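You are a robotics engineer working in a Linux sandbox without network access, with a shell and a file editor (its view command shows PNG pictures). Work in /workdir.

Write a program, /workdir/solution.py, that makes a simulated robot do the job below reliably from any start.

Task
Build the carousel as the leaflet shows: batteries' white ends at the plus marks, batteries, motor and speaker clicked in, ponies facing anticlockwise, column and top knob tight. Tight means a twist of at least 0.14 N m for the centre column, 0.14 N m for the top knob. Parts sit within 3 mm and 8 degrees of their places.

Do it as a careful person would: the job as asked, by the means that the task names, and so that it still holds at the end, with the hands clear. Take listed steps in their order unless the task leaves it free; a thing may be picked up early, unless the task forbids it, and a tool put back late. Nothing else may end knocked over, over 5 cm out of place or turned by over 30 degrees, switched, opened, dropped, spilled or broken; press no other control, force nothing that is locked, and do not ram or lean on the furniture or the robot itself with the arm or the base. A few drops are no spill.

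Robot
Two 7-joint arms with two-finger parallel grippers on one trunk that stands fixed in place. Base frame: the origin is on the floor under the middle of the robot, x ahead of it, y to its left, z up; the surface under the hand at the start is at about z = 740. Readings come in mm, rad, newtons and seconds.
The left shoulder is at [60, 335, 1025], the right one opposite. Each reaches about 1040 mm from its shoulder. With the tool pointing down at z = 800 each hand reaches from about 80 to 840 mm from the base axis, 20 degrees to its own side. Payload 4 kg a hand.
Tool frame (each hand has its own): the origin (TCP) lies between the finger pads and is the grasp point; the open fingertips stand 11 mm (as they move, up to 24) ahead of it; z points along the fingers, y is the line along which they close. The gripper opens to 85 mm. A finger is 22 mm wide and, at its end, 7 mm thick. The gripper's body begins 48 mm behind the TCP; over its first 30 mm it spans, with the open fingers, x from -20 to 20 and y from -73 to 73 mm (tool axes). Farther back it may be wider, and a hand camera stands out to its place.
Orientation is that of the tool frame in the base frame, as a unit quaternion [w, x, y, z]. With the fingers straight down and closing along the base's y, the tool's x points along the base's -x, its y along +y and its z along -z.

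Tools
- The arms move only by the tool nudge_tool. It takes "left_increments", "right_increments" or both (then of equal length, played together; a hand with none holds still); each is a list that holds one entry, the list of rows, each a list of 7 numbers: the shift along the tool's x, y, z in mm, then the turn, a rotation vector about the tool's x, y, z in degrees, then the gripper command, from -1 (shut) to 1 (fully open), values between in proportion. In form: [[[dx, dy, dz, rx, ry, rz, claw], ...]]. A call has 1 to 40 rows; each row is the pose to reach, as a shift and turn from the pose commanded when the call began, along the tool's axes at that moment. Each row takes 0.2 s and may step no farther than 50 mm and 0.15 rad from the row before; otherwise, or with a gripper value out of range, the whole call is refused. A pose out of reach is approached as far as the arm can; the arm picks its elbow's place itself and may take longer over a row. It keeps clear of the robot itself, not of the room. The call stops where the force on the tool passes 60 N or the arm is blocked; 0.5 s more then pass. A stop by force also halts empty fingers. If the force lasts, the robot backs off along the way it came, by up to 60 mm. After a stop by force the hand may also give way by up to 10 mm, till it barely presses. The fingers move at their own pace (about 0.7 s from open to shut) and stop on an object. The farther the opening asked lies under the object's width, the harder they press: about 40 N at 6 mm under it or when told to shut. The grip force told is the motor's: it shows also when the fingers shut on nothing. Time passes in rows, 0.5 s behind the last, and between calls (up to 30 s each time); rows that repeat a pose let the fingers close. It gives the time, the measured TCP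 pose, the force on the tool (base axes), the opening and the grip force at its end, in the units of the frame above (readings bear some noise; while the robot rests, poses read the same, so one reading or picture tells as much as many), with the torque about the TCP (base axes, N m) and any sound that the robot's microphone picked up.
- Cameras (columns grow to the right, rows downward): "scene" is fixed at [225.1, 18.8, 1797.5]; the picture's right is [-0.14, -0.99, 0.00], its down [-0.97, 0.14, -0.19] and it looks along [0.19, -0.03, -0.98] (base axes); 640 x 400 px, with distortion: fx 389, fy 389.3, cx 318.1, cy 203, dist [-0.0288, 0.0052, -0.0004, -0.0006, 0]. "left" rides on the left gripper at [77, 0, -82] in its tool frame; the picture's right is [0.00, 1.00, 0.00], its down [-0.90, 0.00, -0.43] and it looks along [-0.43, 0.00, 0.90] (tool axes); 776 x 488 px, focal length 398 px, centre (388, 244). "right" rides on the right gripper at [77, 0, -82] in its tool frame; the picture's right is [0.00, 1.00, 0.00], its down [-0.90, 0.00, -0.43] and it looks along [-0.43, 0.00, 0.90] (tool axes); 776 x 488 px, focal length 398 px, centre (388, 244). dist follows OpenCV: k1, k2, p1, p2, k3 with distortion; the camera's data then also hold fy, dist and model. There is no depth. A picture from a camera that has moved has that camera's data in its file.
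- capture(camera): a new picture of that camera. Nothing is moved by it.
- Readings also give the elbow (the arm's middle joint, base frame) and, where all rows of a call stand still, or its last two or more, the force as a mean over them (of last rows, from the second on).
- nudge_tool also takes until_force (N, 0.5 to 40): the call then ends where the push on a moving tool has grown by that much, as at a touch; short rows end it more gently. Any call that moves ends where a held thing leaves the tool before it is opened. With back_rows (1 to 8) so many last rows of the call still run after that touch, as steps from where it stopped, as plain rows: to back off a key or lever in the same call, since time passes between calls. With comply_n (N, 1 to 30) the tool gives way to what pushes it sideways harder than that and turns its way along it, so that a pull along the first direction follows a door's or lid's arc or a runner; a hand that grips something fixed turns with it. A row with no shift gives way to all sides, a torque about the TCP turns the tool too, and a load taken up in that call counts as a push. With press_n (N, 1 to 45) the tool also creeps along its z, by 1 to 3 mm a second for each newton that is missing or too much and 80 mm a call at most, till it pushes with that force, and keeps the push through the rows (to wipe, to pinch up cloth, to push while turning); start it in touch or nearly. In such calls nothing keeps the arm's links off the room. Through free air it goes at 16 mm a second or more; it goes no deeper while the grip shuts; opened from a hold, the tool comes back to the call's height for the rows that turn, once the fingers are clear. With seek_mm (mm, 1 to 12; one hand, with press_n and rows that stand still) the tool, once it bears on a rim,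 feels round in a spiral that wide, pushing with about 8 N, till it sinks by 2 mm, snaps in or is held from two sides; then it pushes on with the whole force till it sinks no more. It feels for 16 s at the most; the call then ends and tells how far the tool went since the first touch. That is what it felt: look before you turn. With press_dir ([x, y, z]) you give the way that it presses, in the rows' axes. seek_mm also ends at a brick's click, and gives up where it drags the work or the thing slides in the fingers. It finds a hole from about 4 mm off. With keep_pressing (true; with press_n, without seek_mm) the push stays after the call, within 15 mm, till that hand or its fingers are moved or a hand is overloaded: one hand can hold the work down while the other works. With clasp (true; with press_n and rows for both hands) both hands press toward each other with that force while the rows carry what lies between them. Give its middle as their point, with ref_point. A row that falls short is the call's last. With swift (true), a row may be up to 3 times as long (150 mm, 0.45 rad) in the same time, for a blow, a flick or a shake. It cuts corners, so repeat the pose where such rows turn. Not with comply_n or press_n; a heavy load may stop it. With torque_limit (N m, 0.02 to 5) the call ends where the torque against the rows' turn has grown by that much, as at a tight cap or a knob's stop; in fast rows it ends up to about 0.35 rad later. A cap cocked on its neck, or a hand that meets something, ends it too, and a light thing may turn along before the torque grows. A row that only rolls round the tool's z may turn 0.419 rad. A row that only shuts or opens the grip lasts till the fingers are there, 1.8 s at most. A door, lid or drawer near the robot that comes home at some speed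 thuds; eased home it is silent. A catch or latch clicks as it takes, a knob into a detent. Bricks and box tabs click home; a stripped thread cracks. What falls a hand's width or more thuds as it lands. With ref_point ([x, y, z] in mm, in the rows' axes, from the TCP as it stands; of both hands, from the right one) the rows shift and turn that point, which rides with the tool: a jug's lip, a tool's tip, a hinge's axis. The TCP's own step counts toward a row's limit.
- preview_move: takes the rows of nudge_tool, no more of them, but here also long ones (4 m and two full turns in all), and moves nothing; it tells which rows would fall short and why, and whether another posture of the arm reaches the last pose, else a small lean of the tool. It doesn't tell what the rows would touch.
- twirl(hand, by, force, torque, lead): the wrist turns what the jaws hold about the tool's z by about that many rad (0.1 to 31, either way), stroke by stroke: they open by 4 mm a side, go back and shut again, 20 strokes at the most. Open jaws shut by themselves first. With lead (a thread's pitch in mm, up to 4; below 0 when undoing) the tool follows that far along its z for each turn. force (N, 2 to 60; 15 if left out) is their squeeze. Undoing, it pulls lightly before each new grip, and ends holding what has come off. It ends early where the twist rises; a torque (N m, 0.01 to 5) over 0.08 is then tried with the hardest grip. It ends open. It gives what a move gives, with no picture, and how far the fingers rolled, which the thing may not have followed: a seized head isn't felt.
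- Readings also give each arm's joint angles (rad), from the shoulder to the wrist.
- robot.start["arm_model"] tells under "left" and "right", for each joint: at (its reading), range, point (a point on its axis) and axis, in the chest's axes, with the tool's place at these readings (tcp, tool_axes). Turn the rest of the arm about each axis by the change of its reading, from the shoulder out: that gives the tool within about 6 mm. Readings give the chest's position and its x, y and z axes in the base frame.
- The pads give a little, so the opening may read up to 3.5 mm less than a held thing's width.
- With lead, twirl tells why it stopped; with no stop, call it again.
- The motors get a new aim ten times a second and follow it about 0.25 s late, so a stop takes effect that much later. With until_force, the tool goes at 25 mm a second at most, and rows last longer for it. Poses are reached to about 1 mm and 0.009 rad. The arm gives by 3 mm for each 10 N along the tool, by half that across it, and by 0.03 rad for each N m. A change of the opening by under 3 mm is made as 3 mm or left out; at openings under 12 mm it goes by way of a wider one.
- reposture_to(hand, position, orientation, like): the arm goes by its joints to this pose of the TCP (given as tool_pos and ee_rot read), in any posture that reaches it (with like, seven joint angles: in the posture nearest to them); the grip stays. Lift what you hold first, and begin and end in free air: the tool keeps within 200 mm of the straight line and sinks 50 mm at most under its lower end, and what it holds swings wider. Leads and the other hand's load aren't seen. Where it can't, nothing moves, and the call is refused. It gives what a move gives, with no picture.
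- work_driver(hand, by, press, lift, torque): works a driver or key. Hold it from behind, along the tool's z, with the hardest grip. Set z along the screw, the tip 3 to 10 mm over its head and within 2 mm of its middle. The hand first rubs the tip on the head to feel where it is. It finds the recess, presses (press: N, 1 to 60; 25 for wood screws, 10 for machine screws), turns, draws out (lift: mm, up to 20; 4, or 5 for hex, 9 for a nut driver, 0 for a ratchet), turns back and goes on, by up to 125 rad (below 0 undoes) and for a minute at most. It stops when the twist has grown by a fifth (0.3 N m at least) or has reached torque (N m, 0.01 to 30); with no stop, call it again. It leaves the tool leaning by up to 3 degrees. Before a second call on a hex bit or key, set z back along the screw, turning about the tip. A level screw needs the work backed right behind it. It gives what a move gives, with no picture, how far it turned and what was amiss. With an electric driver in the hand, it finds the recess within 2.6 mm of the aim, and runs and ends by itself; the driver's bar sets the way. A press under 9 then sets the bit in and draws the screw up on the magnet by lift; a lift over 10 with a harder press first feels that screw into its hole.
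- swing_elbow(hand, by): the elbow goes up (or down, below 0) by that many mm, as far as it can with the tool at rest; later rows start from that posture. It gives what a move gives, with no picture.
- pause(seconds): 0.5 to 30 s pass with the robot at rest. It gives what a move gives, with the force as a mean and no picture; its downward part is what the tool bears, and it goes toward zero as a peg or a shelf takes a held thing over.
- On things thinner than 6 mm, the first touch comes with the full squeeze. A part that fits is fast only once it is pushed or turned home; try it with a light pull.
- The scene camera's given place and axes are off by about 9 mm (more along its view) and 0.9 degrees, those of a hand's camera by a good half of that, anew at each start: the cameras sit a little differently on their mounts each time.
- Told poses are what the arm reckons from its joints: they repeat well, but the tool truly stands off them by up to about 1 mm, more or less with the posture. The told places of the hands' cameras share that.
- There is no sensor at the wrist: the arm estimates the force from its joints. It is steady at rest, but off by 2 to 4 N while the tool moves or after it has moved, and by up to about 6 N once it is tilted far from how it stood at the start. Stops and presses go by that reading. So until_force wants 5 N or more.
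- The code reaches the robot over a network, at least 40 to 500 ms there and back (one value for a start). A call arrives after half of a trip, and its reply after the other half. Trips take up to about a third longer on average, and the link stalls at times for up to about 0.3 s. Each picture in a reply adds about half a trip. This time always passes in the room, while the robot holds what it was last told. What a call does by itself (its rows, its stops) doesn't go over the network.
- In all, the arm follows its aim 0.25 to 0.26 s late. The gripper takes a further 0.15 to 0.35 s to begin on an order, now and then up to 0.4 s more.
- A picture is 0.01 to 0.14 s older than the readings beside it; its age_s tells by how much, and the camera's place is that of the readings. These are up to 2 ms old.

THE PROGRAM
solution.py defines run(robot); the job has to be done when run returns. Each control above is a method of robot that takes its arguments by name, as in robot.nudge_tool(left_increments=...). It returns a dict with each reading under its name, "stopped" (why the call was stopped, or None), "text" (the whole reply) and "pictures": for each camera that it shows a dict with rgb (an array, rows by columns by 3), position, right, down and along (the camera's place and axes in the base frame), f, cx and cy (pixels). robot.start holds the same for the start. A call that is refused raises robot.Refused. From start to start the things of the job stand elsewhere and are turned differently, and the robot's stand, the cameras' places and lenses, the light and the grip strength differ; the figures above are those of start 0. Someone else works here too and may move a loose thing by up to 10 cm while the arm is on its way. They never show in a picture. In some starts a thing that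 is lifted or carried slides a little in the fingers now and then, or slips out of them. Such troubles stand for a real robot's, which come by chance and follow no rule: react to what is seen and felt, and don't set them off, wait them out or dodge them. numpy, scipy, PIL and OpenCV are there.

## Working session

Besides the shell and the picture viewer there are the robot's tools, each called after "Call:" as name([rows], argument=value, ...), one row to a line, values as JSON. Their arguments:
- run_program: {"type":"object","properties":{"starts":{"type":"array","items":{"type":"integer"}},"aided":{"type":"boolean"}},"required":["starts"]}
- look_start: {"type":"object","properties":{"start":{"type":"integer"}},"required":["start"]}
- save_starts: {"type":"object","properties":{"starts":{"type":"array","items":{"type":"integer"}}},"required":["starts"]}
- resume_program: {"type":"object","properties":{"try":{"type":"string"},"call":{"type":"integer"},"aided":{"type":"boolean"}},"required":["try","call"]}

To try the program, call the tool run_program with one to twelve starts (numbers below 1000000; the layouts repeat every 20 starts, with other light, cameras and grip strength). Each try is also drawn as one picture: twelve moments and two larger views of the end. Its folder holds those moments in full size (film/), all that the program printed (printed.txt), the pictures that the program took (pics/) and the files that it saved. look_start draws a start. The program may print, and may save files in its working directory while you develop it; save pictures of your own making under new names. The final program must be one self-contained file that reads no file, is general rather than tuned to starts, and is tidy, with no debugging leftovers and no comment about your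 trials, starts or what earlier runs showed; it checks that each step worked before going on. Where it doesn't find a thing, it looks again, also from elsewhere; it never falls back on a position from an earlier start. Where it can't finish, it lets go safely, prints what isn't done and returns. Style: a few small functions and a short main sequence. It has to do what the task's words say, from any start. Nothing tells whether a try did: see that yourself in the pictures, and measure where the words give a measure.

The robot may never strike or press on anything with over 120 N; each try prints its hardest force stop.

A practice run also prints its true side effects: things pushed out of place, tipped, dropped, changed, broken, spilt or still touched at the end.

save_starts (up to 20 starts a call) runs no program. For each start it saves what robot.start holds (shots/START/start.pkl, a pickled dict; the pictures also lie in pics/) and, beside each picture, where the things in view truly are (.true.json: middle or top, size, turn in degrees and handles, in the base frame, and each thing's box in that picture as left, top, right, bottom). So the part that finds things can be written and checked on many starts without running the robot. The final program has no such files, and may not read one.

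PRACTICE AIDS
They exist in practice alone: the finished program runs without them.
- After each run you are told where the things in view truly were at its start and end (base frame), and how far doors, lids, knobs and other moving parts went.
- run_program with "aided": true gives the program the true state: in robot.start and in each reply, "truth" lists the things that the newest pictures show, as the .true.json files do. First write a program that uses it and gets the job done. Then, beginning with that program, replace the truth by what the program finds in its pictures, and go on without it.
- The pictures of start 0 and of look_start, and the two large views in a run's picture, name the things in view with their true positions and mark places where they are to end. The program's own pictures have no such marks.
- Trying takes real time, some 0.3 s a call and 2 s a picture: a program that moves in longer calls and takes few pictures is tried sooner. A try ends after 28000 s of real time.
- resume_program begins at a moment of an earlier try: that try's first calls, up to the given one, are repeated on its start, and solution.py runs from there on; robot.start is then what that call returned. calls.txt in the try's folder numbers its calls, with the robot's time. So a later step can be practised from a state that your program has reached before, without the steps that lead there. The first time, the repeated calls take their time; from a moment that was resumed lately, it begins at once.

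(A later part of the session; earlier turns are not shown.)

```bash
cd /workdir/dev; cat src/a_geom.py src/b_models.py
```

```text
"""Builds the toy carousel with two arms, guided by the hand cameras.

Lengths are in mm, angles in degrees and forces in N. Poses are 4 x 4 matrices in the robot's base frame.
Each part has its origin at the middle of its underside, with z up.
"""
from contextlib import suppress
from copy import copy
from dataclasses import dataclass, field, replace
from functools import cache
from itertools import islice, product

import cv2
import numpy as np
from numpy.linalg import inv, norm
from scipy.spatial.transform import Rotation

TABLE = 740.0


class Trouble(Exception):
    """Something did not work out, and may be tried again."""


class Failure(Exception):
    """The job cannot be finished."""


# ---------------------------------------------------------------- poses

def frame(rotation, place=(0, 0, 0)):
    T = np.tile(np.eye(4), np.shape(place)[:-1] + (1, 1))
    T[..., :3, :3], T[..., :3, 3] = rotation.as_matrix(), place
    return T


def pose(x=0.0, y=0.0, z=0.0, yaw=0.0, pitch=0.0, roll=0.0):
    return frame(Rotation.from_euler("ZYX", [yaw, pitch, roll], degrees=True), (x, y, z))


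def lattice(xs, ys, zs):
    """Unturned poses at all these places."""
    return frame(Rotation.identity(), np.stack(np.meshgrid(xs, ys, zs), axis=-1).reshape(-1, 3))


def about(pivot, T):
    """The motion T, turning about a point other than the origin."""
    return pose(*pivot) @ T @ inv(pose(*pivot))


def from_step(step):
    """The pose for a shift and a rotation vector."""
    return frame(Rotation.from_rotvec(step[..., 3:], degrees=True), step[..., :3])


def to_step(T):
    return np.r_[T[:3, 3], Rotation.from_matrix(T[:3, :3]).as_rotvec(degrees=True)]


def apply(T, points):
    return np.asarray(points) @ T[:3, :3].T + T[:3, 3]


def unit(v):
    return v / np.maximum(norm(v, axis=-1, keepdims=True), 1e-9)


def heading(v):
    return np.degrees(np.arctan2(v[1], v[0]))


def yaw_of(T):
    return heading(T[:2, 0])


def tilt_of(T):
    return np.degrees(np.arccos(np.clip(T[2, 2], -1, 1)))


def level(T):
    return pose(*T[:3, 3], yaw_of(T))


def apart(A, B):
    """The level distance between two poses."""
    return norm((A - B)[..., :2, 3], axis=-1)


DOWN = pose(pitch=180)


# ---------------------------------------------------------------- shapes
# A curve is an array of samples: point, tangent, the way it faces (zero: all ways), radius of a rod round it.
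# A solid is the array of the corners of a convex body.

def curve(points, tangents, facing=0.0, radius=0.0):
    zero = np.zeros_like(points, float)
    return np.c_[points, zero + tangents, zero + facing, zero[:, 0] + radius]


def ring(r, z, n=24, face=0, x=0.0, start=0.5):
    """An anticlockwise circle; with face 1 only its near half counts, with -1 only its far half."""
    a = np.radians(start + np.arange(n) * 360 / n)
    out = np.c_[np.cos(a), np.sin(a), 0 * a]
    return curve(out * r + [x, 0, z], np.cross([0, 0, 1], out), out * face)


def line(a, b, n=4, radius=0.0, facing=0.0):
    a, b = np.array(a, float), np.array(b, float)
    return curve(np.linspace(a, b, n + 2)[1:-1], unit(b - a), facing, radius)


def rod(a, b, radius, n=8):
    """Both outlines of a cylinder."""
    return np.vstack([line(a, b, n, radius), line(b, a, n, radius)])


def ball(radius, z, n):
    """The far half of a sphere's outline."""
    return np.c_[ring(0, z, n, -1)[:, :9], np.full(n, radius)]


def polygon(corners, z, face=0, pitch=2.0):
    corners = np.c_[corners, np.full(len(corners), z)]
    return np.vstack([line(a, b, max(1, int(norm(b - a) / pitch) - 1), facing=face * np.cross(unit(b - a), [0, 0, 1]))
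                      for a, b in zip(corners, np.roll(corners, -1, axis=0))])


def oblong(x0, x1, half, z, face=0, pitch=2.0):
    return polygon([(x0, -half), (x1, -half), (x1, half), (x0, half)], z, face, pitch)


def hexagon(flats, z, start=0):
    return polygon(ring(flats / 3 ** 0.5, z, 6, start=start)[:, :2], z, pitch=1.2)


def patch(xs, ys, zs):
    return curve(np.array(list(product(xs, ys, zs)), float), 0.0)


def spine(*heights):
    return patch([0], [0], heights)


def halo(r, height, n=12):
    """Points that are seen just outside an upright drum."""
    return np.vstack([ring(r, 0, n, 1), ring(r, height, n, -1)])


def moved(samples, *poses):
    return np.vstack([np.c_[apply(T, samples[:, :3]), samples[:, 3:6] @ T[:3, :3].T,
                            samples[:, 6:9] @ T[:3, :3].T, samples[:, 9:]] for T in poses])


def drum(r, z0, z1):
    n = max(8, int(r / 2))
    return np.vstack([ring(r, z0, n), ring(r, z1, n)])[:, :3]


def block(x0, x1, half, z0, z1):
    return patch((x0, x1), (-half, half), (z0, z1))[:, :3]


# ---------------------------------------------------------------- the kit
# Colours are told against the blue mat: log(red / green), log(blue / green), log(brightness), then their spreads.

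COLOURS = {
    "mat": (0.0, -0.01, -0.15, 0.06, 0.05, 0.4),
    "border": (0.14, -0.11, 0.2, 0.03, 0.025, 0.35),
    "other mat": (-0.04, -0.3, -0.2, 0.06, 0.05, 0.3),
    "teal": (-0.95, -0.08, -0.55, 0.42, 0.08, 0.6),
    "sheen": (-0.15, -0.125, -0.05, 0.15, 0.035, 0.5),
    "white": (0.2, -0.2, 0.4, 0.04, 0.035, 0.35),
    "cream": (0.235, -0.3, 0.45, 0.06, 0.05, 0.35),
    "silver": (0.15, -0.14, 0.3, 0.06, 0.05, 0.35),
    "black": (0.16, -0.15, -0.85, 0.08, 0.07, 0.4),
    "grey": (0.19, -0.2, -0.3, 0.05, 0.05, 0.25),
    "red": (1.15, -0.28, -0.3, 0.33, 0.1, 0.5),
    "green": (-0.2, -0.34, -0.6, 0.12, 0.07, 0.25),
    "yellow": (0.44, -1.15, -0.25, 0.1, 0.35, 0.5),
    "sky": (-0.28, -0.08, 0.05, 0.08, 0.05, 0.4),
    "blue": (-0.2, 0.42, -0.35, 0.17, 0.19, 0.5),
    "brown": (0.57, -0.46, -0.5, 0.14, 0.12, 0.5),
    "dot": (0.8, -0.2, -0.4, 0.24, 0.07, 0.5),
}
TABLE_TOP = "mat|border|other mat"
# How red, green, blue, log(red / green) and log(blue / green) change across an edge.
CHANGES = {
    "any": (0, 0, 0, 0, 0),
    "lighter": (1, 1, 1, 0, 0),
    "darker": (-1, -1, -1, 0, 0),
    "to red": (0, -1, -1, 0, 0),
    "from red": (0, 1, 1, 0, 0),
    "to teal": (-1, 1, 1, 0, 0),
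    "from teal": (1, 0, 0, 0, 0),
    "to brown": (0, 0, 0, 1, 0),
    "to green": (0, 0, 0, 0, -1),
    "to yellow": (0, 0, 0, 0, -1),
    "from yellow": (0, 0, 0, 0, 1),
}
SIXTHS = [pose(yaw=60 * k) for k in range(6)]
BAYS = [pose(y=43), pose(y=-43)]
PLUSES = [pose(21, 63, 4.2), pose(21, -63, 4.2)]


@dataclass(eq=False)
class Kind:
    """What a thing looks like. The first three groups of spots hardly depend on how it is turned."""
    name: str
    spots: list
    solids: list
    edges: np.ndarray = None
    period: int = 0
    grid: float = 2.0
    count: int = 1
    width: float = 0.0
    tips: tuple = ()
    grips: tuple = tuple(range(0, 360, 15))
    leeway: int = 0
    spare_grips: tuple = ()
    core: list = None

    @property
    def radius(self):
        return norm(np.vstack(self.solids)[:, :2], axis=1).max()

    @property
    def height(self):
        return np.vstack(self.solids)[:, 2].max()


def edges(*groups):
    """Joins curves, each with the change of colour from its outer (right) side to its inner side."""
    return np.vstack([np.c_[samples, np.tile(unit(CHANGES[change]), (len(samples), 1))] for change, samples in groups])


def plus_outline():
    arm = np.vstack([line((2, -2, 0), (8, -2, 0), 3), line((8, -2, 0), (8, 2, 0), 1), line((8, 2, 0), (2, 2, 0), 3)])
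    return moved(arm, *[pose(yaw=90 * k) for k in range(4)])


def cell_end(x):
    """The outline of a battery's end: its upper arc if it faces away, else its lower arc."""
    arc = ring(7, 0, 24, start=7.5)
    arc = arc[arc[:, 0] > 4]
    arc[:, 6:9] = (0, 0, 1)
    return moved(arc, pose(x, 0, 7, pitch=90), pose(x, 0, 7, pitch=-90))


def flanks(*curves):
    """Curves as they are seen from a pony's right side, and their mirror images for its left side."""
    right = np.vstack(curves)
    right[:, 6:9] = (0, -1, 0)
    return np.vstack([right, right * (1, -1, 1, -1, 1, -1, 1, -1, 1, 1)])


BASE = Kind(
    "base",
    [("teal|sheen", ring(40, 10, 7)), ("teal|sheen", np.vstack([ring(76, 4, 24, 1), ring(74, 24, 24, -1)])),
     ("not teal", halo(84, 26, 24)), ("not teal", moved(patch((-27.4, 27.6), (-3, 3), [18]), *BAYS)),
     ("white|silver", moved(ring(3, 0, 4, start=0), *PLUSES))],
    [drum(80, 0, 4), drum(6, 0, 44), drum(3, 44, 56),
     *[apply(pose(yaw=a), block(77, 80, 11, 0, 26)) for a in range(0, 360, 15)]],
    edges(("from teal", moved(plus_outline(), *PLUSES)), ("from teal", hexagon(10, 44, 30)),
          ("from teal", moved(np.vstack([oblong(-28.5, -26.3, 6, 19), oblong(26.5, 28.7, 6, 19)]), *BAYS)),
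          ("to teal", ring(80, 25.7, 80, -1)), ("darker", ring(77, 25.7, 80)),
          ("lighter", ring(16.7, 9, x=-50)), ("darker", ring(14.55, 9, x=-50))),
    period=360, grid=5, width=10, tips=(0, 0, 31), grips=(30, 90, 150, 210, 270, 330))
BATTERY = Kind(
    "battery",
    [("green", ring(2, 7, 3)), ("green", ring(5, 7, 6)), ("not green", ring(30, 7, 8)),
     ("green", patch((-22, -14), (-3, 3), [12])), ("green", patch([7.5], (-4, 4), [12.5])),
     ("white", patch((12.5, 21), (-3, 3), [13])),
     ("not green", patch((-20, -5), (-12, 12), [7])), ("not white", patch([17], (-12, 12), [7]))],
    [block(-25, 25, 7, 0, 14)],
    edges(("to green", np.vstack([rod((-26, 0, 7), (11, 0, 7), 7, 12), moved(cell_end(24.8), pose(yaw=180))])),
          ("lighter", np.vstack([rod((10, 0, 7), (24, 0, 7), 7.1, 5), cell_end(23.45)])),
          ("lighter", moved(ring(7, 0, 30, 1), pose(9.75, 0, 7, pitch=90)))),
    period=360, count=2, width=14, tips=(0, 0, 3), grips=(0, 180),
    spare_grips=((-17, 0, 14), (17, 0, 14), (0, 90, 49)))
SPEAKER = Kind(
    "speaker",
    [("black", ring(7.8, 12, 8)), ("silver", ring(2, 13, 4)), ("silver", ring(11.4, 12, 12)),
     ("not black", halo(20, 12))],
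    [drum(14, 0, 12)],
    edges(("darker", ring(14, 11.5, 40, -1)), ("darker", ring(13.85, 0, 24, 1)), ("lighter", ring(12.5, 11.9, 32)),
          ("darker", ring(10.6, 11.9, 32)), ("lighter", ring(5.1, 11.4, 16))),
    width=28, tips=(0, 0, 6.5))
MOTOR = Kind(
    "motor",
    [("dot", ring(0.8, 15, 3)), ("not dot", ring(4.8, 15, 8)), ("not red|cream|yellow", ring(7, 15, 8)),
     ("silver", patch((5, 8, 11), (-4, 4), [15])), ("black", patch([-6], (-1, 1), [14.5])),
     ("white|silver", patch((21, 23), [0], [8])), ("not white", patch([22], (-7, 7), [8]))],
    [block(-9, 16.3, 10, 0, 15), block(16.3, 25, 3, 4, 11)],
    edges(("to red", ring(2.75, 15, 16)), ("lighter", oblong(-2.9, 16.2, 6.8, 15)),
          ("lighter", rod((19, 0, 7.5), (25, 0, 7.5), 3, 4))),
    period=360, width=20, tips=(3.75, 0, 6), grips=(0, 180), spare_grips=((-9, 0, 20), (9, 0, 20), (4, 90, 34)))
GEAR = Kind(
    "crown gear",
    [("black|grey", ring(2, 15, 4)), ("white", ring(20, 5, 12)), ("not white", halo(29, 5, 16)),
     ("white", ring(7.7, 15, 8))],
    [drum(24.4, 0, 5), drum(9.3, 0, 15)],
    edges(("lighter", ring(24.4, 5, 40, -1)), ("lighter", ring(9.3, 15)), ("darker", hexagon(10.5, 15))),
    period=60, width=18.6, tips=(0, 0, 7))
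TURNTABLE = Kind(
    "turntable",
    [("cream", ring(32, 4, 7)), ("cream", ring(66, 4, 17)), ("not cream", halo(76, 4, 24)),
     ("red", ring(72.5, 4, 24)), ("red", moved(patch([54], (-6.5, 6.5), [11]), *SIXTHS)),
     ("cream", moved(patch([54], (-17, 17), [6]), *SIXTHS))],
    [drum(75, 0, 14), drum(13, 0, 16)],
    edges(("to brown", np.vstack([ring(75, 4.2, 80, -1), ring(75, 0, 80, 1)])), ("from red", ring(70, 4.2, 80)),
          ("darker", hexagon(10.5, 16)), ("lighter", ring(13, 16)),
          ("to red", moved(np.vstack([oblong(48.1, 59.9, 7.9, 14, -1, 3), oblong(48.1, 59.9, 7.9, 4.2, 1, 3)]), *SIXTHS))),
    period=60, grid=4, width=26, tips=(0, 0, 7))
COLUMN = Kind(
    "centre column",
    [("sky|teal", np.vstack([ring(8, z, 6, 1) for z in (25, 45)])), ("yellow", ring(8, 86, 8)),
     ("not yellow", ring(15, 88, 12, -1)), ("not yellow", spine(95, 110)),
     ("not mat", ring(9, 5, 8, 1))],
    [drum(11, 0, 87), drum(3, 87, 123)],
    edges(("to yellow", np.vstack([ring(11, 87, 32, -1), ring(11, 81, 32, 1), ring(11, 0, 32, 1)])),
          ("from yellow", ring(10, 14, 24, 1)), ("to teal", rod((0, 0, 14), (0, 0, 76), 10, 12)),
          ("any", rod((0, 0, 90), (0, 0, 122), 2.9, 6))),
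    width=21, tips=(0, 0, 62),
    core=[("yellow", spine(5)), ("sky|teal", spine(25, 45, 65)), ("yellow", ring(7, 85, 6)), ("yellow", ring(7, 3, 6)),
          ("sky|teal", np.vstack([ring(7, 25, 6), ring(7, 65, 6)]))])
PONY = Kind(
    "pony",
    [("yellow", spine(68, 75, 82)), ("blue|yellow", ring(3.7, 49, 8)), ("not yellow", ring(7, 86, 8, -1)),
     ("white", patch((-13, -9), (-3, 3), [47])), ("white", patch((16, 21), (-3, 3), [56])),
     ("brown", patch([-20], [0], [44]))],
    [block(-5, 5, 3, 0, 12), block(-24, 21, 6, 22, 50), block(6, 25, 6, 45, 66), drum(2.5, 12, 84)],
    edges(("to yellow", np.vstack([ring(2.5, 84, 12, -1), rod((0, 0, 50), (0, 0, 85), 2.5), oblong(-5, 5, 3, 0, 1, 0.8)])),
          ("to yellow", flanks(line((5, -3, 0), (5, -1, 12)), line((-5, -1, 12), (-5, -3, 0)))),
          ("darker", np.vstack([line((4.2, -6, 49), (4.2, 6, 49)), line((-5.35, 6, 49), (-5.35, -6, 49))])),
          ("darker", flanks(line((-5, -6, 40.9), (4, -6, 40.9), 5), moved(ring(0.6, 56.5, 8), pose(16, -6)))),
          ("lighter", flanks(line((-5, 4.15, 47.1), (-17, 4.15, 47.1), 6, 2))),
          ("to brown", flanks(line((-17, 2, 46.7), (-22, 2, 45), 5), line((-22.3, 2, 44), (-22.3, -2, 44), 3),
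                              line((-22.7, -2, 34.8), (-20.3, -2, 34.8), 3)))),
    period=360, count=6, width=5, tips=(0, 0, 68), grips=(90, 270), leeway=45,
    core=[("yellow", spine(6)), ("yellow", spine(14, 20)), ("yellow", spine(66, 74, 82)),
          ("yellow", patch((-3.5, 3.5), [0], (2, 9))), ("not yellow", spine(-5, 38, 44, 89)),
          ("white|grey", np.vstack([patch((-12, 10), [0], (32, 41)), patch((15, 21), [0], [54])])),
          ("blue", patch([0], (-5, 5), [46])), ("brown", np.vstack([patch([-21], [0], (38, 44)), patch([8], [0], [56])]))])
CANOPY = Kind(
    "canopy",
    [("red", ring(8, 40, 6)), ("not mat", ring(68, 11, 16)), ("not red", halo(81, 10, 24)),
     ("red", moved(patch((35, 65), (-6, 6), [17]), *[pose(yaw=15) @ T for T in SIXTHS])),
     ("cream", moved(patch((35, 65), (-6, 6), [17]), *[pose(yaw=45) @ T for T in SIXTHS]))],
    [drum(75, 0, 18), drum(50, 10, 28), drum(12, 28, 40)],
    edges(("any", np.vstack([ring(12, 40), ring(75, 10, 60, -1, start=3), ring(75, 0, 60, 1, start=3)])),
          ("darker", ring(3.4, 40, 12)),
          ("to red", moved(line((16, 0, 26.9), (76, 0, 9.7), 9), *SIXTHS)),
          ("from red", moved(line((16, 0, 26.9), (76, 0, 9.7), 9), *[pose(yaw=30) @ T for T in SIXTHS]))),
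    period=60, grid=4, width=24, tips=(0, 0, 30))
COLLAR = Kind(
    "collar",
    [("cream", ring(6.8, 8, 8)), ("not cream", halo(14, 8)), ("not cream", ring(1, 8, 3))],
    [drum(10, 0, 8)],
    edges(("any", np.vstack([ring(9.9, 8, 40), ring(9.9, 0, 40, 1), ring(3.5, 8, 16)]))),
    width=20, tips=(0, 0, 2))
KNOB = Kind(
    "top knob",
    [("yellow", ring(8.5, 10, 8)), ("not yellow", halo(16, 22)), ("yellow", spine(22, 26)),
     *[("yellow", ring(1, z, 3)) for z in (9, 13, 17)]],
    [drum(11, 0, 13), drum(9, 13, 30)],
    edges(("to yellow", np.vstack([ring(10.9, 0, 40, 1), rod((0, 0, 0), (0, 0, 13), 11.1, 5)])),
          ("to yellow", np.vstack([ball(9.4, 16.3, 24), ball(1, 29.2, 8)]))),
    width=22, tips=(0, 0, 3),
    core=[("yellow", ring(3, 11, 3)), ("yellow", ring(9.5, 1, 12)), ("yellow", spine(24, 28)),
          ("not yellow", np.vstack([ring(10, 28, 8), spine(-4, -7)]))])
CELL_REST = Kind(
    "cell rest",
    [("black", ring(12, 4, 5)), ("black", ring(27, 4, 12)), ("not black", ring(53, 2, 16)),
     ("black", oblong(-31, 31, 26, 4, pitch=10)), ("not black", oblong(-41, 41, 36, 2, pitch=12))],
    [block(-36, 36, 31, 0, 4), *[drum(2, 0, 10) + (x, y, 0) for x in (-29, -11, 11, 29) for y in (-22, 22)]],
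    period=180, grid=5)
PONY_STAND = Kind(
    "pony stand",
    [("black|white", ring(15, 5, 5)), ("black|white", ring(34, 5, 12)), ("not black", ring(108, 2, 16)),
     ("black", oblong(-86, 86, 35, 5, pitch=12)), ("not black", oblong(-99, 99, 47, 2, pitch=12))],
    [block(-92, 92, 40, 0, 5), *[block(-8, 8, 6, 0, 14) + (x, y, 0) for x in (-66, 0, 66) for y in (-25, 25)]],
    period=180, grid=6)
LEAFLET = Kind(
    "leaflet",
    [("white", patch([3], [0], [5])), ("mat", patch([-9], [0], [0])), ("not mat", patch((10, 20, 30), [0], [30])),
     ("white", line((3, -215, 5), (3, 215, 5), 24)), ("not white", line((-8, -215, 0), (-8, 215, 0), 24)),
     ("not mat", patch([10], (-200, 200), [20])), ("not white", patch([3], (-222, 222), [5]))],
    [block(x, 270 - x, 212, 0, 2 * x + 30) for x in range(0, 135, 15)], period=360, grid=6)
PARTS = [BASE, TURNTABLE, CANOPY, PONY, COLUMN, GEAR, BATTERY, SPEAKER, KNOB, COLLAR, MOTOR]
FIXTURES = [LEAFLET, CELL_REST, PONY_STAND]


@dataclass(eq=False)
class Step:
    """A part's seat, told against the part in sight below it (the anchor), and how far above it the way is free."""
    kind: Kind
    anchor: Kind
    seat: np.ndarray
    entry: float
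    slack: float
    fastening: str = ""


STEPS = [
    *[Step(BATTERY, BASE, bay @ pose(z=7.8), 15, 5.5, "click") for bay in BAYS],
    Step(SPEAKER, BASE, pose(-50, 0, 4), 9, 3.3, "click"),
    Step(MOTOR, BASE, pose(43.75, 0, 4, yaw=180), 12, 4.5, "click"),
    Step(GEAR, BASE, pose(z=15, yaw=30), 45, 6),
    Step(TURNTABLE, BASE, pose(z=30, yaw=30), 30, 6),
    Step(COLUMN, TURNTABLE, pose(z=16), 14, 7, "screw"),
    *[Step(PONY, TURNTABLE, socket @ pose(54, 0, 4, yaw=90), 14, 5) for socket in SIXTHS],
    Step(CANOPY, TURNTABLE, pose(z=82, yaw=30), 44, 5),
    Step(COLLAR, CANOPY, pose(z=40), 22, 5),
    Step(KNOB, CANOPY, pose(z=48), 14, 7.5, "screw"),
]
```

```bash
cd /workdir/dev; cat src/c_vision.py
```

```text
# ---------------------------------------------------------------- seeing

def colour_features(rgb):
    logs = np.log(rgb + 8)
    return np.dstack([logs[..., 0] - logs[..., 1], logs[..., 2] - logs[..., 1], logs.mean(axis=2)])


def mat_colour(views):
    """The commonest colour in the middle of the table."""
    points, samples = patch(range(440, 720, 16), range(-300, 301, 16), [TABLE])[:, :3], []
    for view in views:
        cells = view.cells(view.project(points))
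        samples.extend(view.features[cells][view.clear[cells] > 0])
    samples = np.array(samples)
    alike = norm(samples[::5, None, :2] - samples[:, :2], axis=-1) < 0.06
    return np.median(samples[alike[alike.sum(1).argmax()]], axis=0)


def finger_solids(opening):
    """The pads and the links behind them, in the tool's frame."""
    y, tip = opening / 2, 24.2 - max(0.0, opening - 25) ** 2 / 280
    pad = patch((-11, 0, 11), (y, y + 7), (tip, tip - 38))[:, :3]
    back = patch((-8, 8), [y + 12.5], (tip - 6, tip - 38))[:, :3]
    corners = [(y, tip - 37), (y + 14, tip - 37), (y + 25, tip - 41), (y + 31, tip - 46),
               (48 + 0.6 * y, -42), (64 + 0.3 * y, -62), (5, -62)]
    links = [(x, *yz) for x in (-16, -8, 0, 8, 16) for yz in corners]
    return [np.array(solid) * (1, side, 1) for solid in (np.vstack([pad, back]), links) for side in (1, -1)]


class View:
    """A picture of a hand camera. The camera's told place is steadier than the tool's, so it gives that too."""

    def __init__(self, arm, picture):
        axes = np.array([picture["right"], picture["down"], picture["along"]]).T
        self.arm, self.focal = arm, picture["f"]
        self.told = frame(Rotation.from_matrix(axes), picture["position"])
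        arm.brackets.append(to_step(inv(arm.tool) @ self.told))
        self.tool = self.told @ inv(from_step(np.mean(arm.brackets, axis=0)))
        self.rgb = cv2.GaussianBlur(picture["rgb"].astype(np.float32), (0, 0), 0.6)
        self.features = colour_features(self.rgb)
        self.glare = np.clip((self.rgb[..., :2].min(-1) - 238) / 10, 0, 1)
        self.size = np.array(self.rgb.shape[1::-1])
        self.clear = np.zeros(self.rgb.shape[:2], np.uint8)
        self.clear[4:-4, 4:-4] = 1
        self.hide(finger_solids(arm.width), self.tool)

    @property
    def camera(self):
        return self.told @ self.arm.mount

    def project(self, points):
        q = apply(inv(self.camera), points)
        return q[..., :2] / np.maximum(q[..., 2:], 5.0) * self.focal + (self.size - 1) / 2

    def hide(self, solids, T):
        for solid in solids:
            hull = cv2.convexHull(self.project(apply(T, solid)).round().astype(np.int32))
            cv2.fillConvexPoly(self.clear, hull, 0)
            cv2.polylines(self.clear, [hull], True, 0, 4)

    def behind(self, things):
        """The same picture, leaving out what these things cover."""
        view = copy(self)
        view.clear = self.clear.copy()
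        for thing in things:
            view.hide(thing.kind.solids, thing.pose)
        return view

    def cells(self, pixels):
        column, row = np.moveaxis(np.clip(pixels + 0.5, 0, self.size - 1).astype(int), -1, 0)
        return row, column

    def faces(self, points, facing):
        return (unit(self.camera[:3, 3] - points) * facing).sum(-1) >= 0.03 * norm(facing, axis=-1)

    def match(self, colour, cells, clipped=0.9):
        """How well these pixels match the colour, from 0 to 1. Clipped pixels may be of any light colour."""
        if colour.startswith("not "):
            return 1 - self.match(colour[4:], cells, 0.5)
        if "|" in colour:
            return np.max([self.match(one, cells, clipped) for one in colour.split("|")], axis=0)
        mean, spread = np.float32(COLOURS[colour]).reshape(2, 3)
        distance = ((self.features[cells] - (self.arm.mat + mean)) / spread) ** 2 @ np.ones(3, np.float32)
        match = 1 / (1 + (distance / 3) ** 3)
        return match + (clipped - match) * self.glare[cells] if mean[2] > 0.1 else match


def spot_match(views, colour, spots, poses):
    """How well one group of spots matches at each pose, and which share of it is in sight."""
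    def turned(vectors):
        return np.tensordot(poses[:, :3, :3], vectors, (2, 1)).swapaxes(1, 2)

    places = poses[:, None, :3, 3]
    points, match, seen, due = turned(spots[:, :3]) + places, 0, 0, 0
    for view in views:
        counts = view.faces(places, turned(spots[:, 6:9])) if spots[:, 6:9].any() else np.ones(points.shape[:2])
        cells = view.cells(view.project(points))
        clear = view.clear[cells] * counts
        match, seen, due = match + (view.match(colour, cells) * clear).sum(1), seen + clear.sum(1), due + counts.sum(1)
    return (match + 0.05) / (seen + 0.1), (seen + 0.01) / (due + 0.01)


def rate(views, spots, poses, floor=0.0):
    """Scores poses from 0 to 1, dropping those at which a group of spots matches under the floor."""
    total, sight = np.zeros(len(poses)), np.zeros(len(poses))
    for colour, group in spots:
        match, seen = spot_match(views, colour, group, poses)
        keep = match >= floor
        poses, total, sight = poses[keep], (total + np.log(match))[keep], (sight + seen)[keep]
    return poses, np.exp(total / len(spots) ** 0.5) * np.minimum(1, 0.2 + sight / len(spots))


def likeness(view, kind, T):
    return rate([view], kind.spots, T[None])[1][0]


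def varied(poses, motions):
    """Each pose with each of the motions."""
    return (poses[:, None] @ motions).reshape(-1, 4, 4)


def best_of(views, spots, poses, motions, floor, number, wanted=None):
    """The best-scoring variations of the poses, best first, and their scores. They are rated batch by batch."""
    best, top = np.zeros((0, 4, 4)), np.zeros(0)
    for batch in np.array_split(poses, 1 + len(poses) * len(motions) // 20000):
        batch = varied(batch, motions)
        batch, scores = rate(views, spots, batch[wanted(batch)] if wanted else batch, floor)
        order = np.argsort(-np.r_[top, scores])[:number]
        best, top = np.r_[best, batch][order], np.r_[top, scores][order]
    return best, top


def polish(view, kind, T):
    """The middle of the best-scoring poses near this one."""
    for scale in (1.0, 0.5, 0.25):
        shifts = np.arange(-2, 3) * scale * kind.grid / 2
        turns = np.degrees(shifts / kind.radius) * 1.5 if kind.period else [0]
        steps = np.array(list(product(shifts, shifts, [0], [0], [0], turns)))
        _, scores = rate([view], kind.spots, T @ from_step(steps))
        T = T @ from_step(np.average(steps, axis=0, weights=np.exp(40 * (scores - scores.max()))))
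    return scores.max(), T


def on_table(view, kind, T):
    """A factor that favours hits with the table top around them."""
    match, _ = spot_match([view], TABLE_TOP, ring(kind.radius + 10, 0), T[None])
    return 1.0 if kind is PONY else 0.6 + 0.4 * min(1.0, match[0] / 0.7)


def detect(view, kind, centre, span, z=TABLE):
    """The likeliest upright poses of a kind within a square round the centre, best first, each with its score."""
    def in_sight(poses):
        return view.clear[view.cells(view.project(poses[:, :3, 3] + kind.spots[0][1][:, :3].mean(0)))] > 0

    steps = np.arange(-span, span + 1, kind.grid)
    row, across = lattice(centre[0] + steps, centre[1], z), lattice(0, steps, 0)
    poses, _ = best_of([view], kind.spots[:3], row, across, 0.25, 3000, in_sight)
    turns = [pose(yaw=a) for a in np.arange(0, kind.period or 1, min(15, 1.5 * np.degrees(kind.grid / kind.radius)))]
    poses, scores = best_of([view], kind.spots[3:] + kind.spots[:3], poses, turns, 0.1, 3000)
    found = []
    while len(poses) and len(found) < kind.count + 2 and scores[0] > 0.1:
        found.append(polish(view, kind, poses[0]))
        others = apart(poses, poses[0]) > 0.55 * kind.radius + 4
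        poses, scores = poses[others], scores[others]
    return sorted(found, key=lambda hit: -hit[0])


def detect_fallen(views, kind, centre, span, rivals):
    """Likely poses, at any height and either way up, of a part that is none of its rivals."""
    def is_new(poses):
        middles = [apply(rival, middle) for rival in rivals] + [np.zeros(3)]
        return norm((poses @ np.r_[middle, 1])[:, None, :3] - middles, axis=-1).min(1) > 14

    random, spots, topples = np.random.default_rng(0), kind.core or kind.spots, bool(kind.core)
    pivot, middle = spots[0][1][:, :3].mean(0), (0, 0, kind.height / 2)
    steps = np.arange(-span, span + 1, max(3, kind.grid))
    row, across = lattice(centre[0] + steps, centre[1], TABLE) @ pose(*-pivot), lattice(0, steps, range(2, 90, 3))
    poses, _ = best_of(views, spots[:1 if topples else 3], row, across, 0.4, 2000)
    turns = Rotation.from_quat(random.normal(size=(600 if topples else 60, 4)) * (topples, topples, 1, 1))
    motions = about(pivot, frame(turns, np.zeros((len(turns), 3))))
    for scale in np.geomspace(1.5, 0.15, 12):
        poses, _ = best_of(views, spots[1:] + spots[:1], poses, motions, 0.03, 200, is_new)
        motions = about(middle, from_step(random.normal(size=(100, 6)) * (1, 1, 1.5, 3 * topples, 3 * topples, 20) * scale))
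    flip = about(np.vstack([group for _, group in spots])[:, :3].mean(0), pose(pitch=180))
    return varied(poses[:1], [np.eye(4), flip][:1 + topples])


def outline(view, samples):
    """Where edge samples lie in the picture, and their outward normals there."""
    points, tangents = samples[:, :3], samples[:, 3:6]
    points = points + unit(np.cross(tangents, view.camera[:3, 3] - points)) * samples[:, 9:10]
    pixels = view.project(points)
    along = unit(view.project(points + 0.1 * tangents) - pixels)
    return pixels, np.c_[-along[:, 1], along[:, 0]]


def find_edges(view, samples, reach):
    """The picture's edges near the samples: their pixels, normals and strengths, and which are in sight."""
    pixels, normals = outline(view, samples)
    steps = np.arange(-reach - 1, reach + 1.01, 0.5)
    across = pixels[:, None] + normals[:, None] * steps[:, None]
    along = normals[:, None, ::-1] * (1, -1)
    profile = sum(cv2.remap(view.rgb, np.float32(across + k * along), None, cv2.INTER_CUBIC,
                            borderMode=cv2.BORDER_REPLICATE) for k in (-1, 0, 1)) / 3
    profile = np.dstack([profile / np.exp(view.arm.mat[2]), colour_features(np.maximum(profile, 0))[..., :2]])
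    light, hue = np.split(profile[:, :-2] - profile[:, 2:], [3], axis=-1)
    wanted_light, wanted_hue = np.split(samples[:, None, 10:], [3], axis=-1)
    change = np.where(wanted_light.any(-1), (light * wanted_light).sum(-1), norm(light, axis=-1))
    change *= np.where(wanted_hue.any(-1), np.clip((hue * wanted_hue).sum(-1) / 0.07, 0, 1), 1)
    before, here, after = change[:, :-2], change[:, 1:-1], change[:, 2:]
    peaks = np.where((here >= before) & (here > after), here * np.exp(-(steps[2:-2] / reach) ** 2), 0)
    best = np.arange(len(samples)), peaks.argmax(1)
    offsets = steps[2:-2][best[1]] + np.clip((before - after) / np.minimum(before - 2 * here + after, -1e-6), -1, 1)[best] / 4
    in_sight = (view.clear[view.cells(pixels)] > 0) & view.faces(samples[:, :3], samples[:, 6:9])
    strength = np.clip(peaks[best] * 25 - 0.4, 0, 1)
    return pixels + normals * offsets[:, None], normals, strength * in_sight, in_sight


def solve(model, spreads, farthest):
    """Fits numbers with these expected spreads so that the model's edges meet those in the pictures.

    model(numbers) gives pairs of a view and edge samples. Returns the numbers and the share of edges that are met.
    """
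    spreads = np.array(spreads, float)
    numbers, free = np.zeros(len(spreads)), spreads > 0
    for reach in [pixels for pixels in (24, 14, 8, 5, 3, 2, 1.5) if pixels <= farthest]:
        found = [find_edges(view, samples, reach) for view, samples in model(numbers)]
        strength = np.concatenate([f[2] for f in found])

        def misses(trial):
            return np.concatenate([((outline(view, samples)[0] - f[0]) * f[1]).sum(1)
                                   for (view, samples), f in zip(model(trial), found)])

        miss = left = misses(numbers)
        slopes = np.array([(misses(numbers + 0.01 * e) - miss) / 0.01 for e in np.eye(len(spreads))[free]])
        for scale in np.linspace(reach, reach / 4, 8):
            weighted = slopes * strength / (1 + (left / scale) ** 2)
            step = -np.linalg.solve(weighted @ slopes.T + np.diag(spreads[free] ** -2),
                                    weighted @ miss + numbers[free] / spreads[free] ** 2)
            left = miss + step @ slopes
        numbers[free] += step
    model(numbers)
    return numbers, (strength / (1 + left ** 4)).sum() / (sum(f[3].sum() for f in found) + 3)


def refine(views, kind, T, spreads=(20, 20, 0, 0, 0, 30), reach=8, axes=None):
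    """The pose near T at which the kind's edges fit best, and the share of them that are met.

    The spreads are those of shifts along the axes and of turns about them; these are the thing's own unless given.
    """
    def varied_by(step):
        return T @ from_step(step) if axes is None else axes @ from_step(step) @ inv(axes) @ T

    spreads = np.array(spreads) * (1, 1, 1, 1, 1, kind.period > 0)
    step, share = solve(lambda s: [(view, moved(kind.edges, varied_by(s))) for view in views], spreads, reach)
    return varied_by(step), share
```

```bash
cd /workdir/dev; cat src/d_arm.py src/e_bench.py
```

```text
# ---------------------------------------------------------------- the arms

TIP = 24.2
WRIST = 310.0
REACH = 722.0
MAX_ROLL = 150.0


@cache
def hand_points(opening):
    """Points on the fingers, the gripper's body, its camera and the wrist, in the tool's frame."""
    body = [patch((-55, -38, 38, 64, 82, 100), (-21, 0, 21), [-83]), ring(40, -85, 12), ring(55, -170, 12)]
    return np.vstack(finger_solids(opening) + [np.vstack(body)[:, :3]])


class Arm:
    """One arm. Its aim is the pose last commanded, from which the rows of a move count."""

    def __init__(self, robot, side):
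        self.robot, self.side = robot, side
        self.sign = 1 if side == "left" else -1
        self.shoulder = np.add(robot.start["chest position"], robot.start["arm_model"][side]["point"][1])
        self.brackets, self.mount, self.mat = [], np.eye(4), None
        self.load, self.hold = None, None
        self.reply, self.clicked = robot.start, False
        self.aim, self.opening = self.tool, 85.0

    def reading(self, name):
        return np.array(self.reply[f"{self.side}_{name}"], float)

    @property
    def tool(self):
        return frame(Rotation.from_quat(np.roll(self.reading("ee_rot"), -1)), self.reading("tool_pos"))

    @property
    def width(self):
        return float(self.reading("grip_width"))

    def stretch(self, T):
        return norm(apply(T, (0, 0, -WRIST)) - self.shoulder)

    def within_reach(self, T, pivot=0.0):
        """The pose, leaned about a point on the tool's axis as far as is needed to reach it."""
        axis = unit(np.cross(T[:3, 3] - self.shoulder, (0, 0, 1))) @ T[:3, :3]
        for _ in range(80):
            if self.stretch(T) > REACH + 2:
                T = T @ from_step(np.r_[0, 0, pivot, axis / 2]) @ pose(z=-pivot)
        return T

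    def split(self, T):
        """A pose as place, lean and roll; the roll is zero in the middle of the wrist's range."""
        turn = Rotation.from_matrix((T @ DOWN)[:3, :3])
        yaw = 2 * heading(turn.as_quat()[[3, 2]])
        lean = (turn * Rotation.from_euler("z", -yaw, degrees=True)).as_rotvec(degrees=True)
        return np.r_[T[:3, 3], lean[:2], (yaw - heading(T[:3, 3] - self.shoulder)) % 360 - 180]

    def join(self, v):
        return from_step(np.r_[v[:5], 0]) @ pose(yaw=v[5] + 180 + heading(v[:3] - self.shoulder)) @ DOWN

    def path(self, start, goal, stride=40.0):
        """Poses from start to goal, a row apart, that keep the wrist within its range."""
        a, b = self.split(start), self.split(goal)
        wrist = -self.sign * np.degrees(self.reading("joint angles")[6])
        for end in (a, b):
            if abs(end[5]) > MAX_ROLL + 10:
                end[5] += 360 * round((wrist - end[5]) / 360)
        count = int(max(norm((b - a)[:3]) / stride, norm((b - a)[3:]) / 8)) + 1
        while True:
            poses = [self.join(v) for v in np.linspace(a, b, count + 1)]
            poses = [start] + [self.within_reach(T) for T in poses[1:-1]] + [goal]
            if all(norm(to_step(inv(p) @ q)[3:]) < 8.4 for p, q in zip(poses, poses[1:])):
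                return poses[1:]
            if count > 300:
                raise Trouble("a pose is out of reach")
            count += 1 + count // 8

    def follow(self, poses, **options):
        """Plays the poses as rows. Tells whether a wanted force or torque stop came."""
        for k in range(0, len(poses), 40):
            part = poses[k:k + 40]
            rows = [[*to_step(inv(self.aim) @ T).tolist(), self.opening / 42.5 - 1] for T in part]
            try:
                self.reply = self.robot.nudge_tool(**{f"{self.side}_increments": [rows]}, **options)
            except self.robot.Refused as refusal:
                raise Trouble(f"a move was refused: {refusal}") from refusal
            self.clicked |= "snap" in self.reply["text"]
            stop = self.reply["stopped"]
            if any(T is not self.aim for T in part):
                self.aim = part[-1] if options and not stop else self.tool
            if self.load and self.width < 0.4 * self.load.kind.width:
                thing, self.load = self.load, None
                thing.pose = pose(*(self.tool @ self.hold - thing.pose)[:2, 3]) @ thing.pose
                raise Trouble(f"the {thing.kind.name} slipped out of the fingers")
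            if stop and not options:
                raise Trouble(f"the arm was stopped: {stop}")
            if stop:
                return True
            if not options and norm(to_step(inv(part[-1]) @ self.tool)) > 10:
                raise Trouble("the arm fell short of its goal")
        return False

    def slide(self, goal, stride=20.0, settle=0, **options):
        return self.follow(self.path(self.aim, goal, stride) + [goal] * settle, **options)

    def rise(self, by, stride=12.0):
        self.slide(self.within_reach(pose(z=by) @ self.aim), stride)

    def sink(self, goal, force, stride=3.0):
        """Goes down toward the goal till the push has grown by the force, and eases off."""
        if not self.slide(goal, stride, until_force=force):
            self.slide(self.tool)

    def set_fingers(self, opening):
        self.opening = float(opening)
        self.follow([self.aim])

    def look(self):
        return View(self, self.robot.capture(camera=self.side)["pictures"][self.side])


# ---------------------------------------------------------------- the bench

MAP_CORNER, MAP_CELL, MAP_SHAPE = np.array([0.0, -1000.0]), 2.0, (1000, 700)
SURVEY = [(400, 400, 0), (560, 420, 25), (640, 170, 25), (480, 140, 20), (400, 130, 0)]
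WIDER_SURVEY = [(380, 560, 0), (520, 600, 20), (720, 400, 25), (560, 280, 10), (560, 0, 10), (330, 270, 0)]


@dataclass(eq=False)
class Thing:
    """A thing on the table, with the number of looks that have missed it and the grips that have failed on it."""
    kind: Kind
    pose: np.ndarray
    built: bool = False
    handled: bool = False
    misses: int = 0
    failed: list = field(default_factory=list)

    @property
    def fallen(self):
        return tilt_of(self.pose) > 25


class Bench:
    """The two arms and what is known to be on the table."""

    def __init__(self, robot):
        self.arms = [Arm(robot, "left"), Arm(robot, "right")]
        self.things, self.views, self.home = [], {}, None

    def loose(self, kind):
        return [thing for thing in self.things if thing.kind is kind and not thing.built]

    def built(self, kind):
        for thing in self.things:
            if thing.kind is kind and thing.built:
                return thing
        raise Trouble(f"the {kind.name} was not found")

    def lacking(self, kind):
        return kind.count > sum(thing.kind is kind and (thing.built or not thing.misses) for thing in self.things)

    def rivals(self, thing):
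        return [other for other in self.things
                if other.kind is thing.kind and other is not thing and (other.built or not other.misses)]

    def above(self, thing):
        """The parts that are built on top of this one."""
        return [other for other in self.things if thing.built and other.built and other.pose[2, 3] > thing.pose[2, 3]]

    def update(self, thing, T):
        """Notes a measured pose and tells how far it is from the one before. What is already built moves as one."""
        before, T = thing.pose, nearest_turn(thing.kind, T, thing.pose)
        for other in self.things:
            if other is thing or (other.built and thing.built):
                other.pose, other.misses = T @ inv(before) @ other.pose, 0
        return norm(to_step(inv(before) @ T))

    def build(self, thing, T):
        """Notes a part as built. With the last of a kind, what was mistaken for that kind is forgotten."""
        thing.pose, thing.built = T, True
        if sum(other.kind is thing.kind and other.built for other in self.things) == thing.kind.count:
            self.things = [other for other in self.things if other not in self.loose(thing.kind)]

    def relief(self, margin, without=None):
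        """A function that tells how high points are above the things below them, each grown by the margin."""
        heights = np.full(MAP_SHAPE, TABLE, np.float32)
        solids = [apply(thing.pose, s) for thing in self.things if thing is not without for s in thing.kind.solids]
        for solid in sorted(solids, key=lambda s: s[:, 2].max()):
            grown = (solid[:, None, :2] + ring(margin, 0, 8)[:, :2]).reshape(-1, 2)
            hull = cv2.convexHull(((grown - MAP_CORNER) / MAP_CELL).round().astype(np.int32))
            cv2.fillConvexPoly(heights, hull, float(solid[:, 2].max()))

        def gaps(points):
            cells = np.clip(((points[:, :2] - MAP_CORNER) / MAP_CELL).round(), 0, np.flip(MAP_SHAPE) - 1).astype(int)
            return points[:, 2] - heights[cells[:, 1], cells[:, 0]]

        return gaps

    def ground(self, T):
        """The height of the table, or of the plate that lies on it, at this place."""
        for plate in self.loose(CELL_REST) + self.loose(PONY_STAND):
            corner = plate.kind.solids[0].max(axis=0)
            if (abs((inv(plate.pose) @ T)[:2, 3]) < corner[:2]).all():
                return TABLE + corner[2]
        return TABLE


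def nearest_turn(kind, T, like):
    """Of the poses that look the same as T, the one that is turned most like another."""
    turn = yaw_of(inv(T) @ like)
    return T @ pose(yaw=kind.period * round(turn / kind.period) if kind.period else turn)


# ---------------------------------------------------------------- getting about

def cross(bench, arm, goal, opening=None):
    """Takes the hand over everything in its way to the goal."""
    points = np.vstack([hand_points(arm.width), hand_points(opening or arm.width)])
    if arm.load:
        points = np.vstack([points, apply(arm.hold, np.vstack(arm.load.kind.solids))])
    gaps, stride = bench.relief(14, arm.load), 20 if arm.load else 40
    height = max(T[2, 3] + 15 - gaps(apply(T, points)).min() for T in [arm.aim] + arm.path(arm.aim, goal, 10))
    over = [arm.within_reach(pose(z=max(0, height - T[2, 3])) @ T) for T in (arm.aim, goal)]
    if norm(over[0] - arm.aim) > 0.5:
        arm.slide(over[0], 0.75 * stride)
    arm.opening = arm.opening if opening is None else opening
    arm.follow(arm.path(arm.aim, over[1], stride) + [over[1]] + arm.path(over[1], goal, 0.75 * stride) + [goal])


def park(bench, arm):
    rest = arm.join(np.array([370, 560 * arm.sign, TABLE + 290, 0, 0, 0]))
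    if norm(arm.aim - rest) > 20:
        cross(bench, arm, rest)


def travel(bench, arm, goal, opening=None):
    """Takes the hand to the goal, with the other arm out of the way."""
    for other in bench.arms:
        if other is not arm:
            park(bench, other)
    cross(bench, arm, goal, opening)


def view_from(bench, arm, tool, pivot=0.0):
    """A picture from this pose of the tool, which is raised over what is there and leaned into reach."""
    tool = pose(z=max(0, 20 - bench.relief(10)(apply(tool, hand_points(80))).min())) @ tool
    travel(bench, arm, arm.within_reach(tool, pivot), 80)
    return arm.look()


def views_around(bench, arm, place, heights, offset):
    """Pictures of a place from four sides."""
    return [view_from(bench, arm, arm.join(np.r_[place[:2, 3], TABLE + height, 0, 0, roll]) @ pose(offset), height)
            for roll, height in zip((-135, -45, 45, 135), heights * 2)]


# ---------------------------------------------------------------- finding things

def search(bench, kind, z, least):
    """Hits for a kind in the survey's pictures, each with a score from all pictures that show its place."""
    views = bench.views.values()
    for view in views:
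        for score, T in detect(view, kind, view.camera[:2, 3], 420, z):
            if score > 0.9 * least:
                others = [likeness(v, kind, T) for v in views if v.clear[v.cells(v.project(T[:3, 3]))]]
                yield (0.6 * score + 0.4 * np.mean(others + [score])) * on_table(view, kind, T), T


def take_stock(bench, kinds, least):
    """Looks in the survey's pictures for the things of these kinds whose places are not known."""
    def worth(kind, score, T):
        near = {thing.kind for thing in bench.things if apart(T, thing.pose) < max(kind.radius, thing.kind.radius)}
        score -= max([0] + [apart(T, thing.pose) - 450 for thing in bench.things if thing.kind is BASE]) / 600
        printed = any((inv(leaflet.pose) @ T)[0, 3] > 15 for leaflet in bench.loose(LEAFLET))
        return 0 if kind in near else score / 2 if kind in PARTS and (near & set(PARTS) or printed) else score

    for kind in filter(bench.lacking, kinds):
        hits = list(search(bench, kind, TABLE + 5 * (kind is PONY), least))
        while hits and bench.lacking(kind):
            score, T = hits.pop(np.argmax([worth(kind, *hit) for hit in hits]))
            if worth(kind, score, T) > least:
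                note('found', kind.name, worth(kind, score, T), T[:2, 3])
                bench.things.append(Thing(kind, T, built=kind is BASE))


def survey(bench, kinds):
    """Looks the table over for these kinds. If one is lacking, it looks from more places and takes fainter hits."""
    for stations in (SURVEY, WIDER_SURVEY):
        for arm in [arm for arm in bench.arms if (arm, stations[-1]) not in bench.views]:
            for x, y, lean in stations:
                tool = arm.join(np.array([x, y * arm.sign, TABLE + 285, 0, 0, 0])) @ pose(pitch=lean)
                bench.views[arm, (x, y, lean)] = view_from(bench, arm, tool)
            arm.mat = mat_colour([bench.views[arm, station] for station in SURVEY])
        take_stock(bench, kinds, 0.5)
        note('missing', [k.name for k in kinds if bench.lacking(k)])
        if not any(map(bench.lacking, kinds)):
            return
    take_stock(bench, [kind for kind in kinds if kind in PARTS], 0.22)


def find_again(bench, kind, anchor):
    """Looks the table over afresh for parts of this kind, and for what is built if that was missed."""
    bench.views.clear()
    survey(bench, [kind])
    if anchor.misses:
        hits = search(bench, anchor.kind, anchor.pose[2, 3], 0.4)
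        bench.update(anchor, max(hits, key=lambda hit: hit[0], default=(0, anchor.pose))[1])


def calibrate(bench, arm):
    """Works out how the hand's camera truly sits, from pictures of one large part from four sides."""
    large = [bench.built(BASE), *bench.loose(TURNTABLE), *bench.loose(CANOPY)]
    target = min(large, key=lambda thing: (thing.misses, norm(thing.pose[:3, 3] - arm.shoulder)))
    target.misses += 1
    views = views_around(bench, arm, target.pose, (160, 190), -20)
    hits = [detect(view, target.kind, target.pose[:2, 3], 60) for view in views]
    if not all(hits):
        raise Trouble(f"the {target.kind.name} is not where it was")
    seen = [hit[0][1] for hit in hits]
    start = pose(*np.mean(seen, axis=0)[:3, 3], yaw_of(seen[-1]))
    shift = np.mean([(start - T)[:3, 3] @ view.told[:3, :3] for T, view in zip(seen, views)], axis=0)
    before = arm.mount

    def model(numbers):
        arm.mount = pose(*shift) @ before @ from_step(numbers[:6])
        target.pose = start @ pose(*numbers[6:8], yaw=numbers[8])
        return [(view, moved(target.kind.edges, target.pose)) for view in views]

    _, share = solve(model, (5, 5, 5, 1, 1, 1, 20, 20, 20), 24)
    note('calib', arm.side, target.kind.name, to_step(arm.mount), share)
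    if share < 0.75:
        arm.mount = before
        raise Trouble("the camera could not be calibrated")
    target.misses = 0


def guesses(bench, view, thing):
    """Rough poses for a thing, from its known place outward."""
    if thing.built:
        yield thing.pose
    z = thing.pose[2, 3] if thing.built else bench.ground(thing.pose)
    for span in (12, 130):
        for score, T in detect(view, thing.kind, thing.pose[:2, 3], span, z):
            if score > 0.25 and all(apart(T, rival.pose) > 12 for rival in bench.rivals(thing)):
                yield T


def sight(bench, view, thing):
    """Measures an upright thing in a close picture. Tells how far it is from where it was thought to be."""
    kind, view = thing.kind, view.behind(bench.above(thing) + [other for other in bench.rivals(thing) if other.built])
    for guess in guesses(bench, view, thing):
        turns = (0, 20, 40) if kind is GEAR else (0,)
        T, share = max((refine([view], kind, guess @ pose(yaw=a)) for a in turns), key=lambda fit: fit[1])
        note('sight', kind.name, likeness(view, kind, T), share, to_step(inv(thing.pose) @ nearest_turn(kind, T, thing.pose)), view=view, kind=kind, T=T)
        if share > 0.45 and (kind.radius > 40 or share + likeness(view, kind, T) > 0.9):
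            return bench.update(thing, T)
    return np.inf


def sight_all_round(bench, views, thing):
    """Measures a loose part, however it lies, in pictures from four sides. Tells how far it has moved."""
    def worth(fit):
        colours = [rate(views, spots, fit[0][None])[1][0] for spots in (kind.spots, kind.core or kind.spots)]
        return fit[1] + max(colours) / 2

    kind, rivals = thing.kind, bench.rivals(thing)
    views = [view.behind(rivals) for view in views]
    rough = [thing.pose] + [T for view in views for T in islice(guesses(bench, view, thing), 1)]
    rough.extend(detect_fallen(views, kind, thing.pose[:2, 3], 150, [rival.pose for rival in rivals]))
    rough = varied(np.array(rough), [pose(yaw=a) for a in ((0, 20, 40) if kind is GEAR else (0,))])
    T, share = max((refine(views, kind, T, (5, 5, 3, 4, 4, 10), reach) for T in rough for reach in (8, 14)), key=worth)
    [note('round', kind.name, share, worth((T, share)), T[:3, 3], tilt_of(T), view=v, kind=kind, T=T) for v in views]
    return bench.update(thing, T if tilt_of(T) > 3 else level(T)) if worth((T, share)) > 0.55 else np.inf


SIDESTEPS = [(0, 0, 0), (45, 25, -10), (-35, -30, -25), (0, 0, -10)]


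def view_of(bench, arm, thing, tool, sidestep):
    """A picture of a thing from above, with the hand turned as in this pose."""
    height = max(85, 1.8 * thing.kind.radius, thing.kind.height + 55)
    over = pose(*apply(thing.pose, (0, 0, height)) - tool[:3, 3]) @ tool
    return view_from(bench, arm, over @ pose(*sidestep), height / 2)


def inspect(bench, arm, thing, tool):
    """Measures where a thing is, if need be from several places. Tells whether that is about where it was."""
    as_it_was = thing.built or not thing.handled and not thing.misses and tilt_of(thing.pose) < 3
    change = np.inf
    for sidestep in SIDESTEPS * int(as_it_was):
        if change == np.inf:
            change = sight(bench, view_of(bench, arm, thing, tool, sidestep), thing)
    if change == np.inf and not thing.built:
        middle, heights = thing.pose @ pose(z=thing.kind.height / 2), (150, 210 if thing.misses else 150)
        change = sight_all_round(bench, views_around(bench, arm, middle, heights, 10), thing)
    if change == np.inf:
        thing.misses += 1
        raise Trouble(f"the {thing.kind.name} is not where it was")
    return change < 15
```

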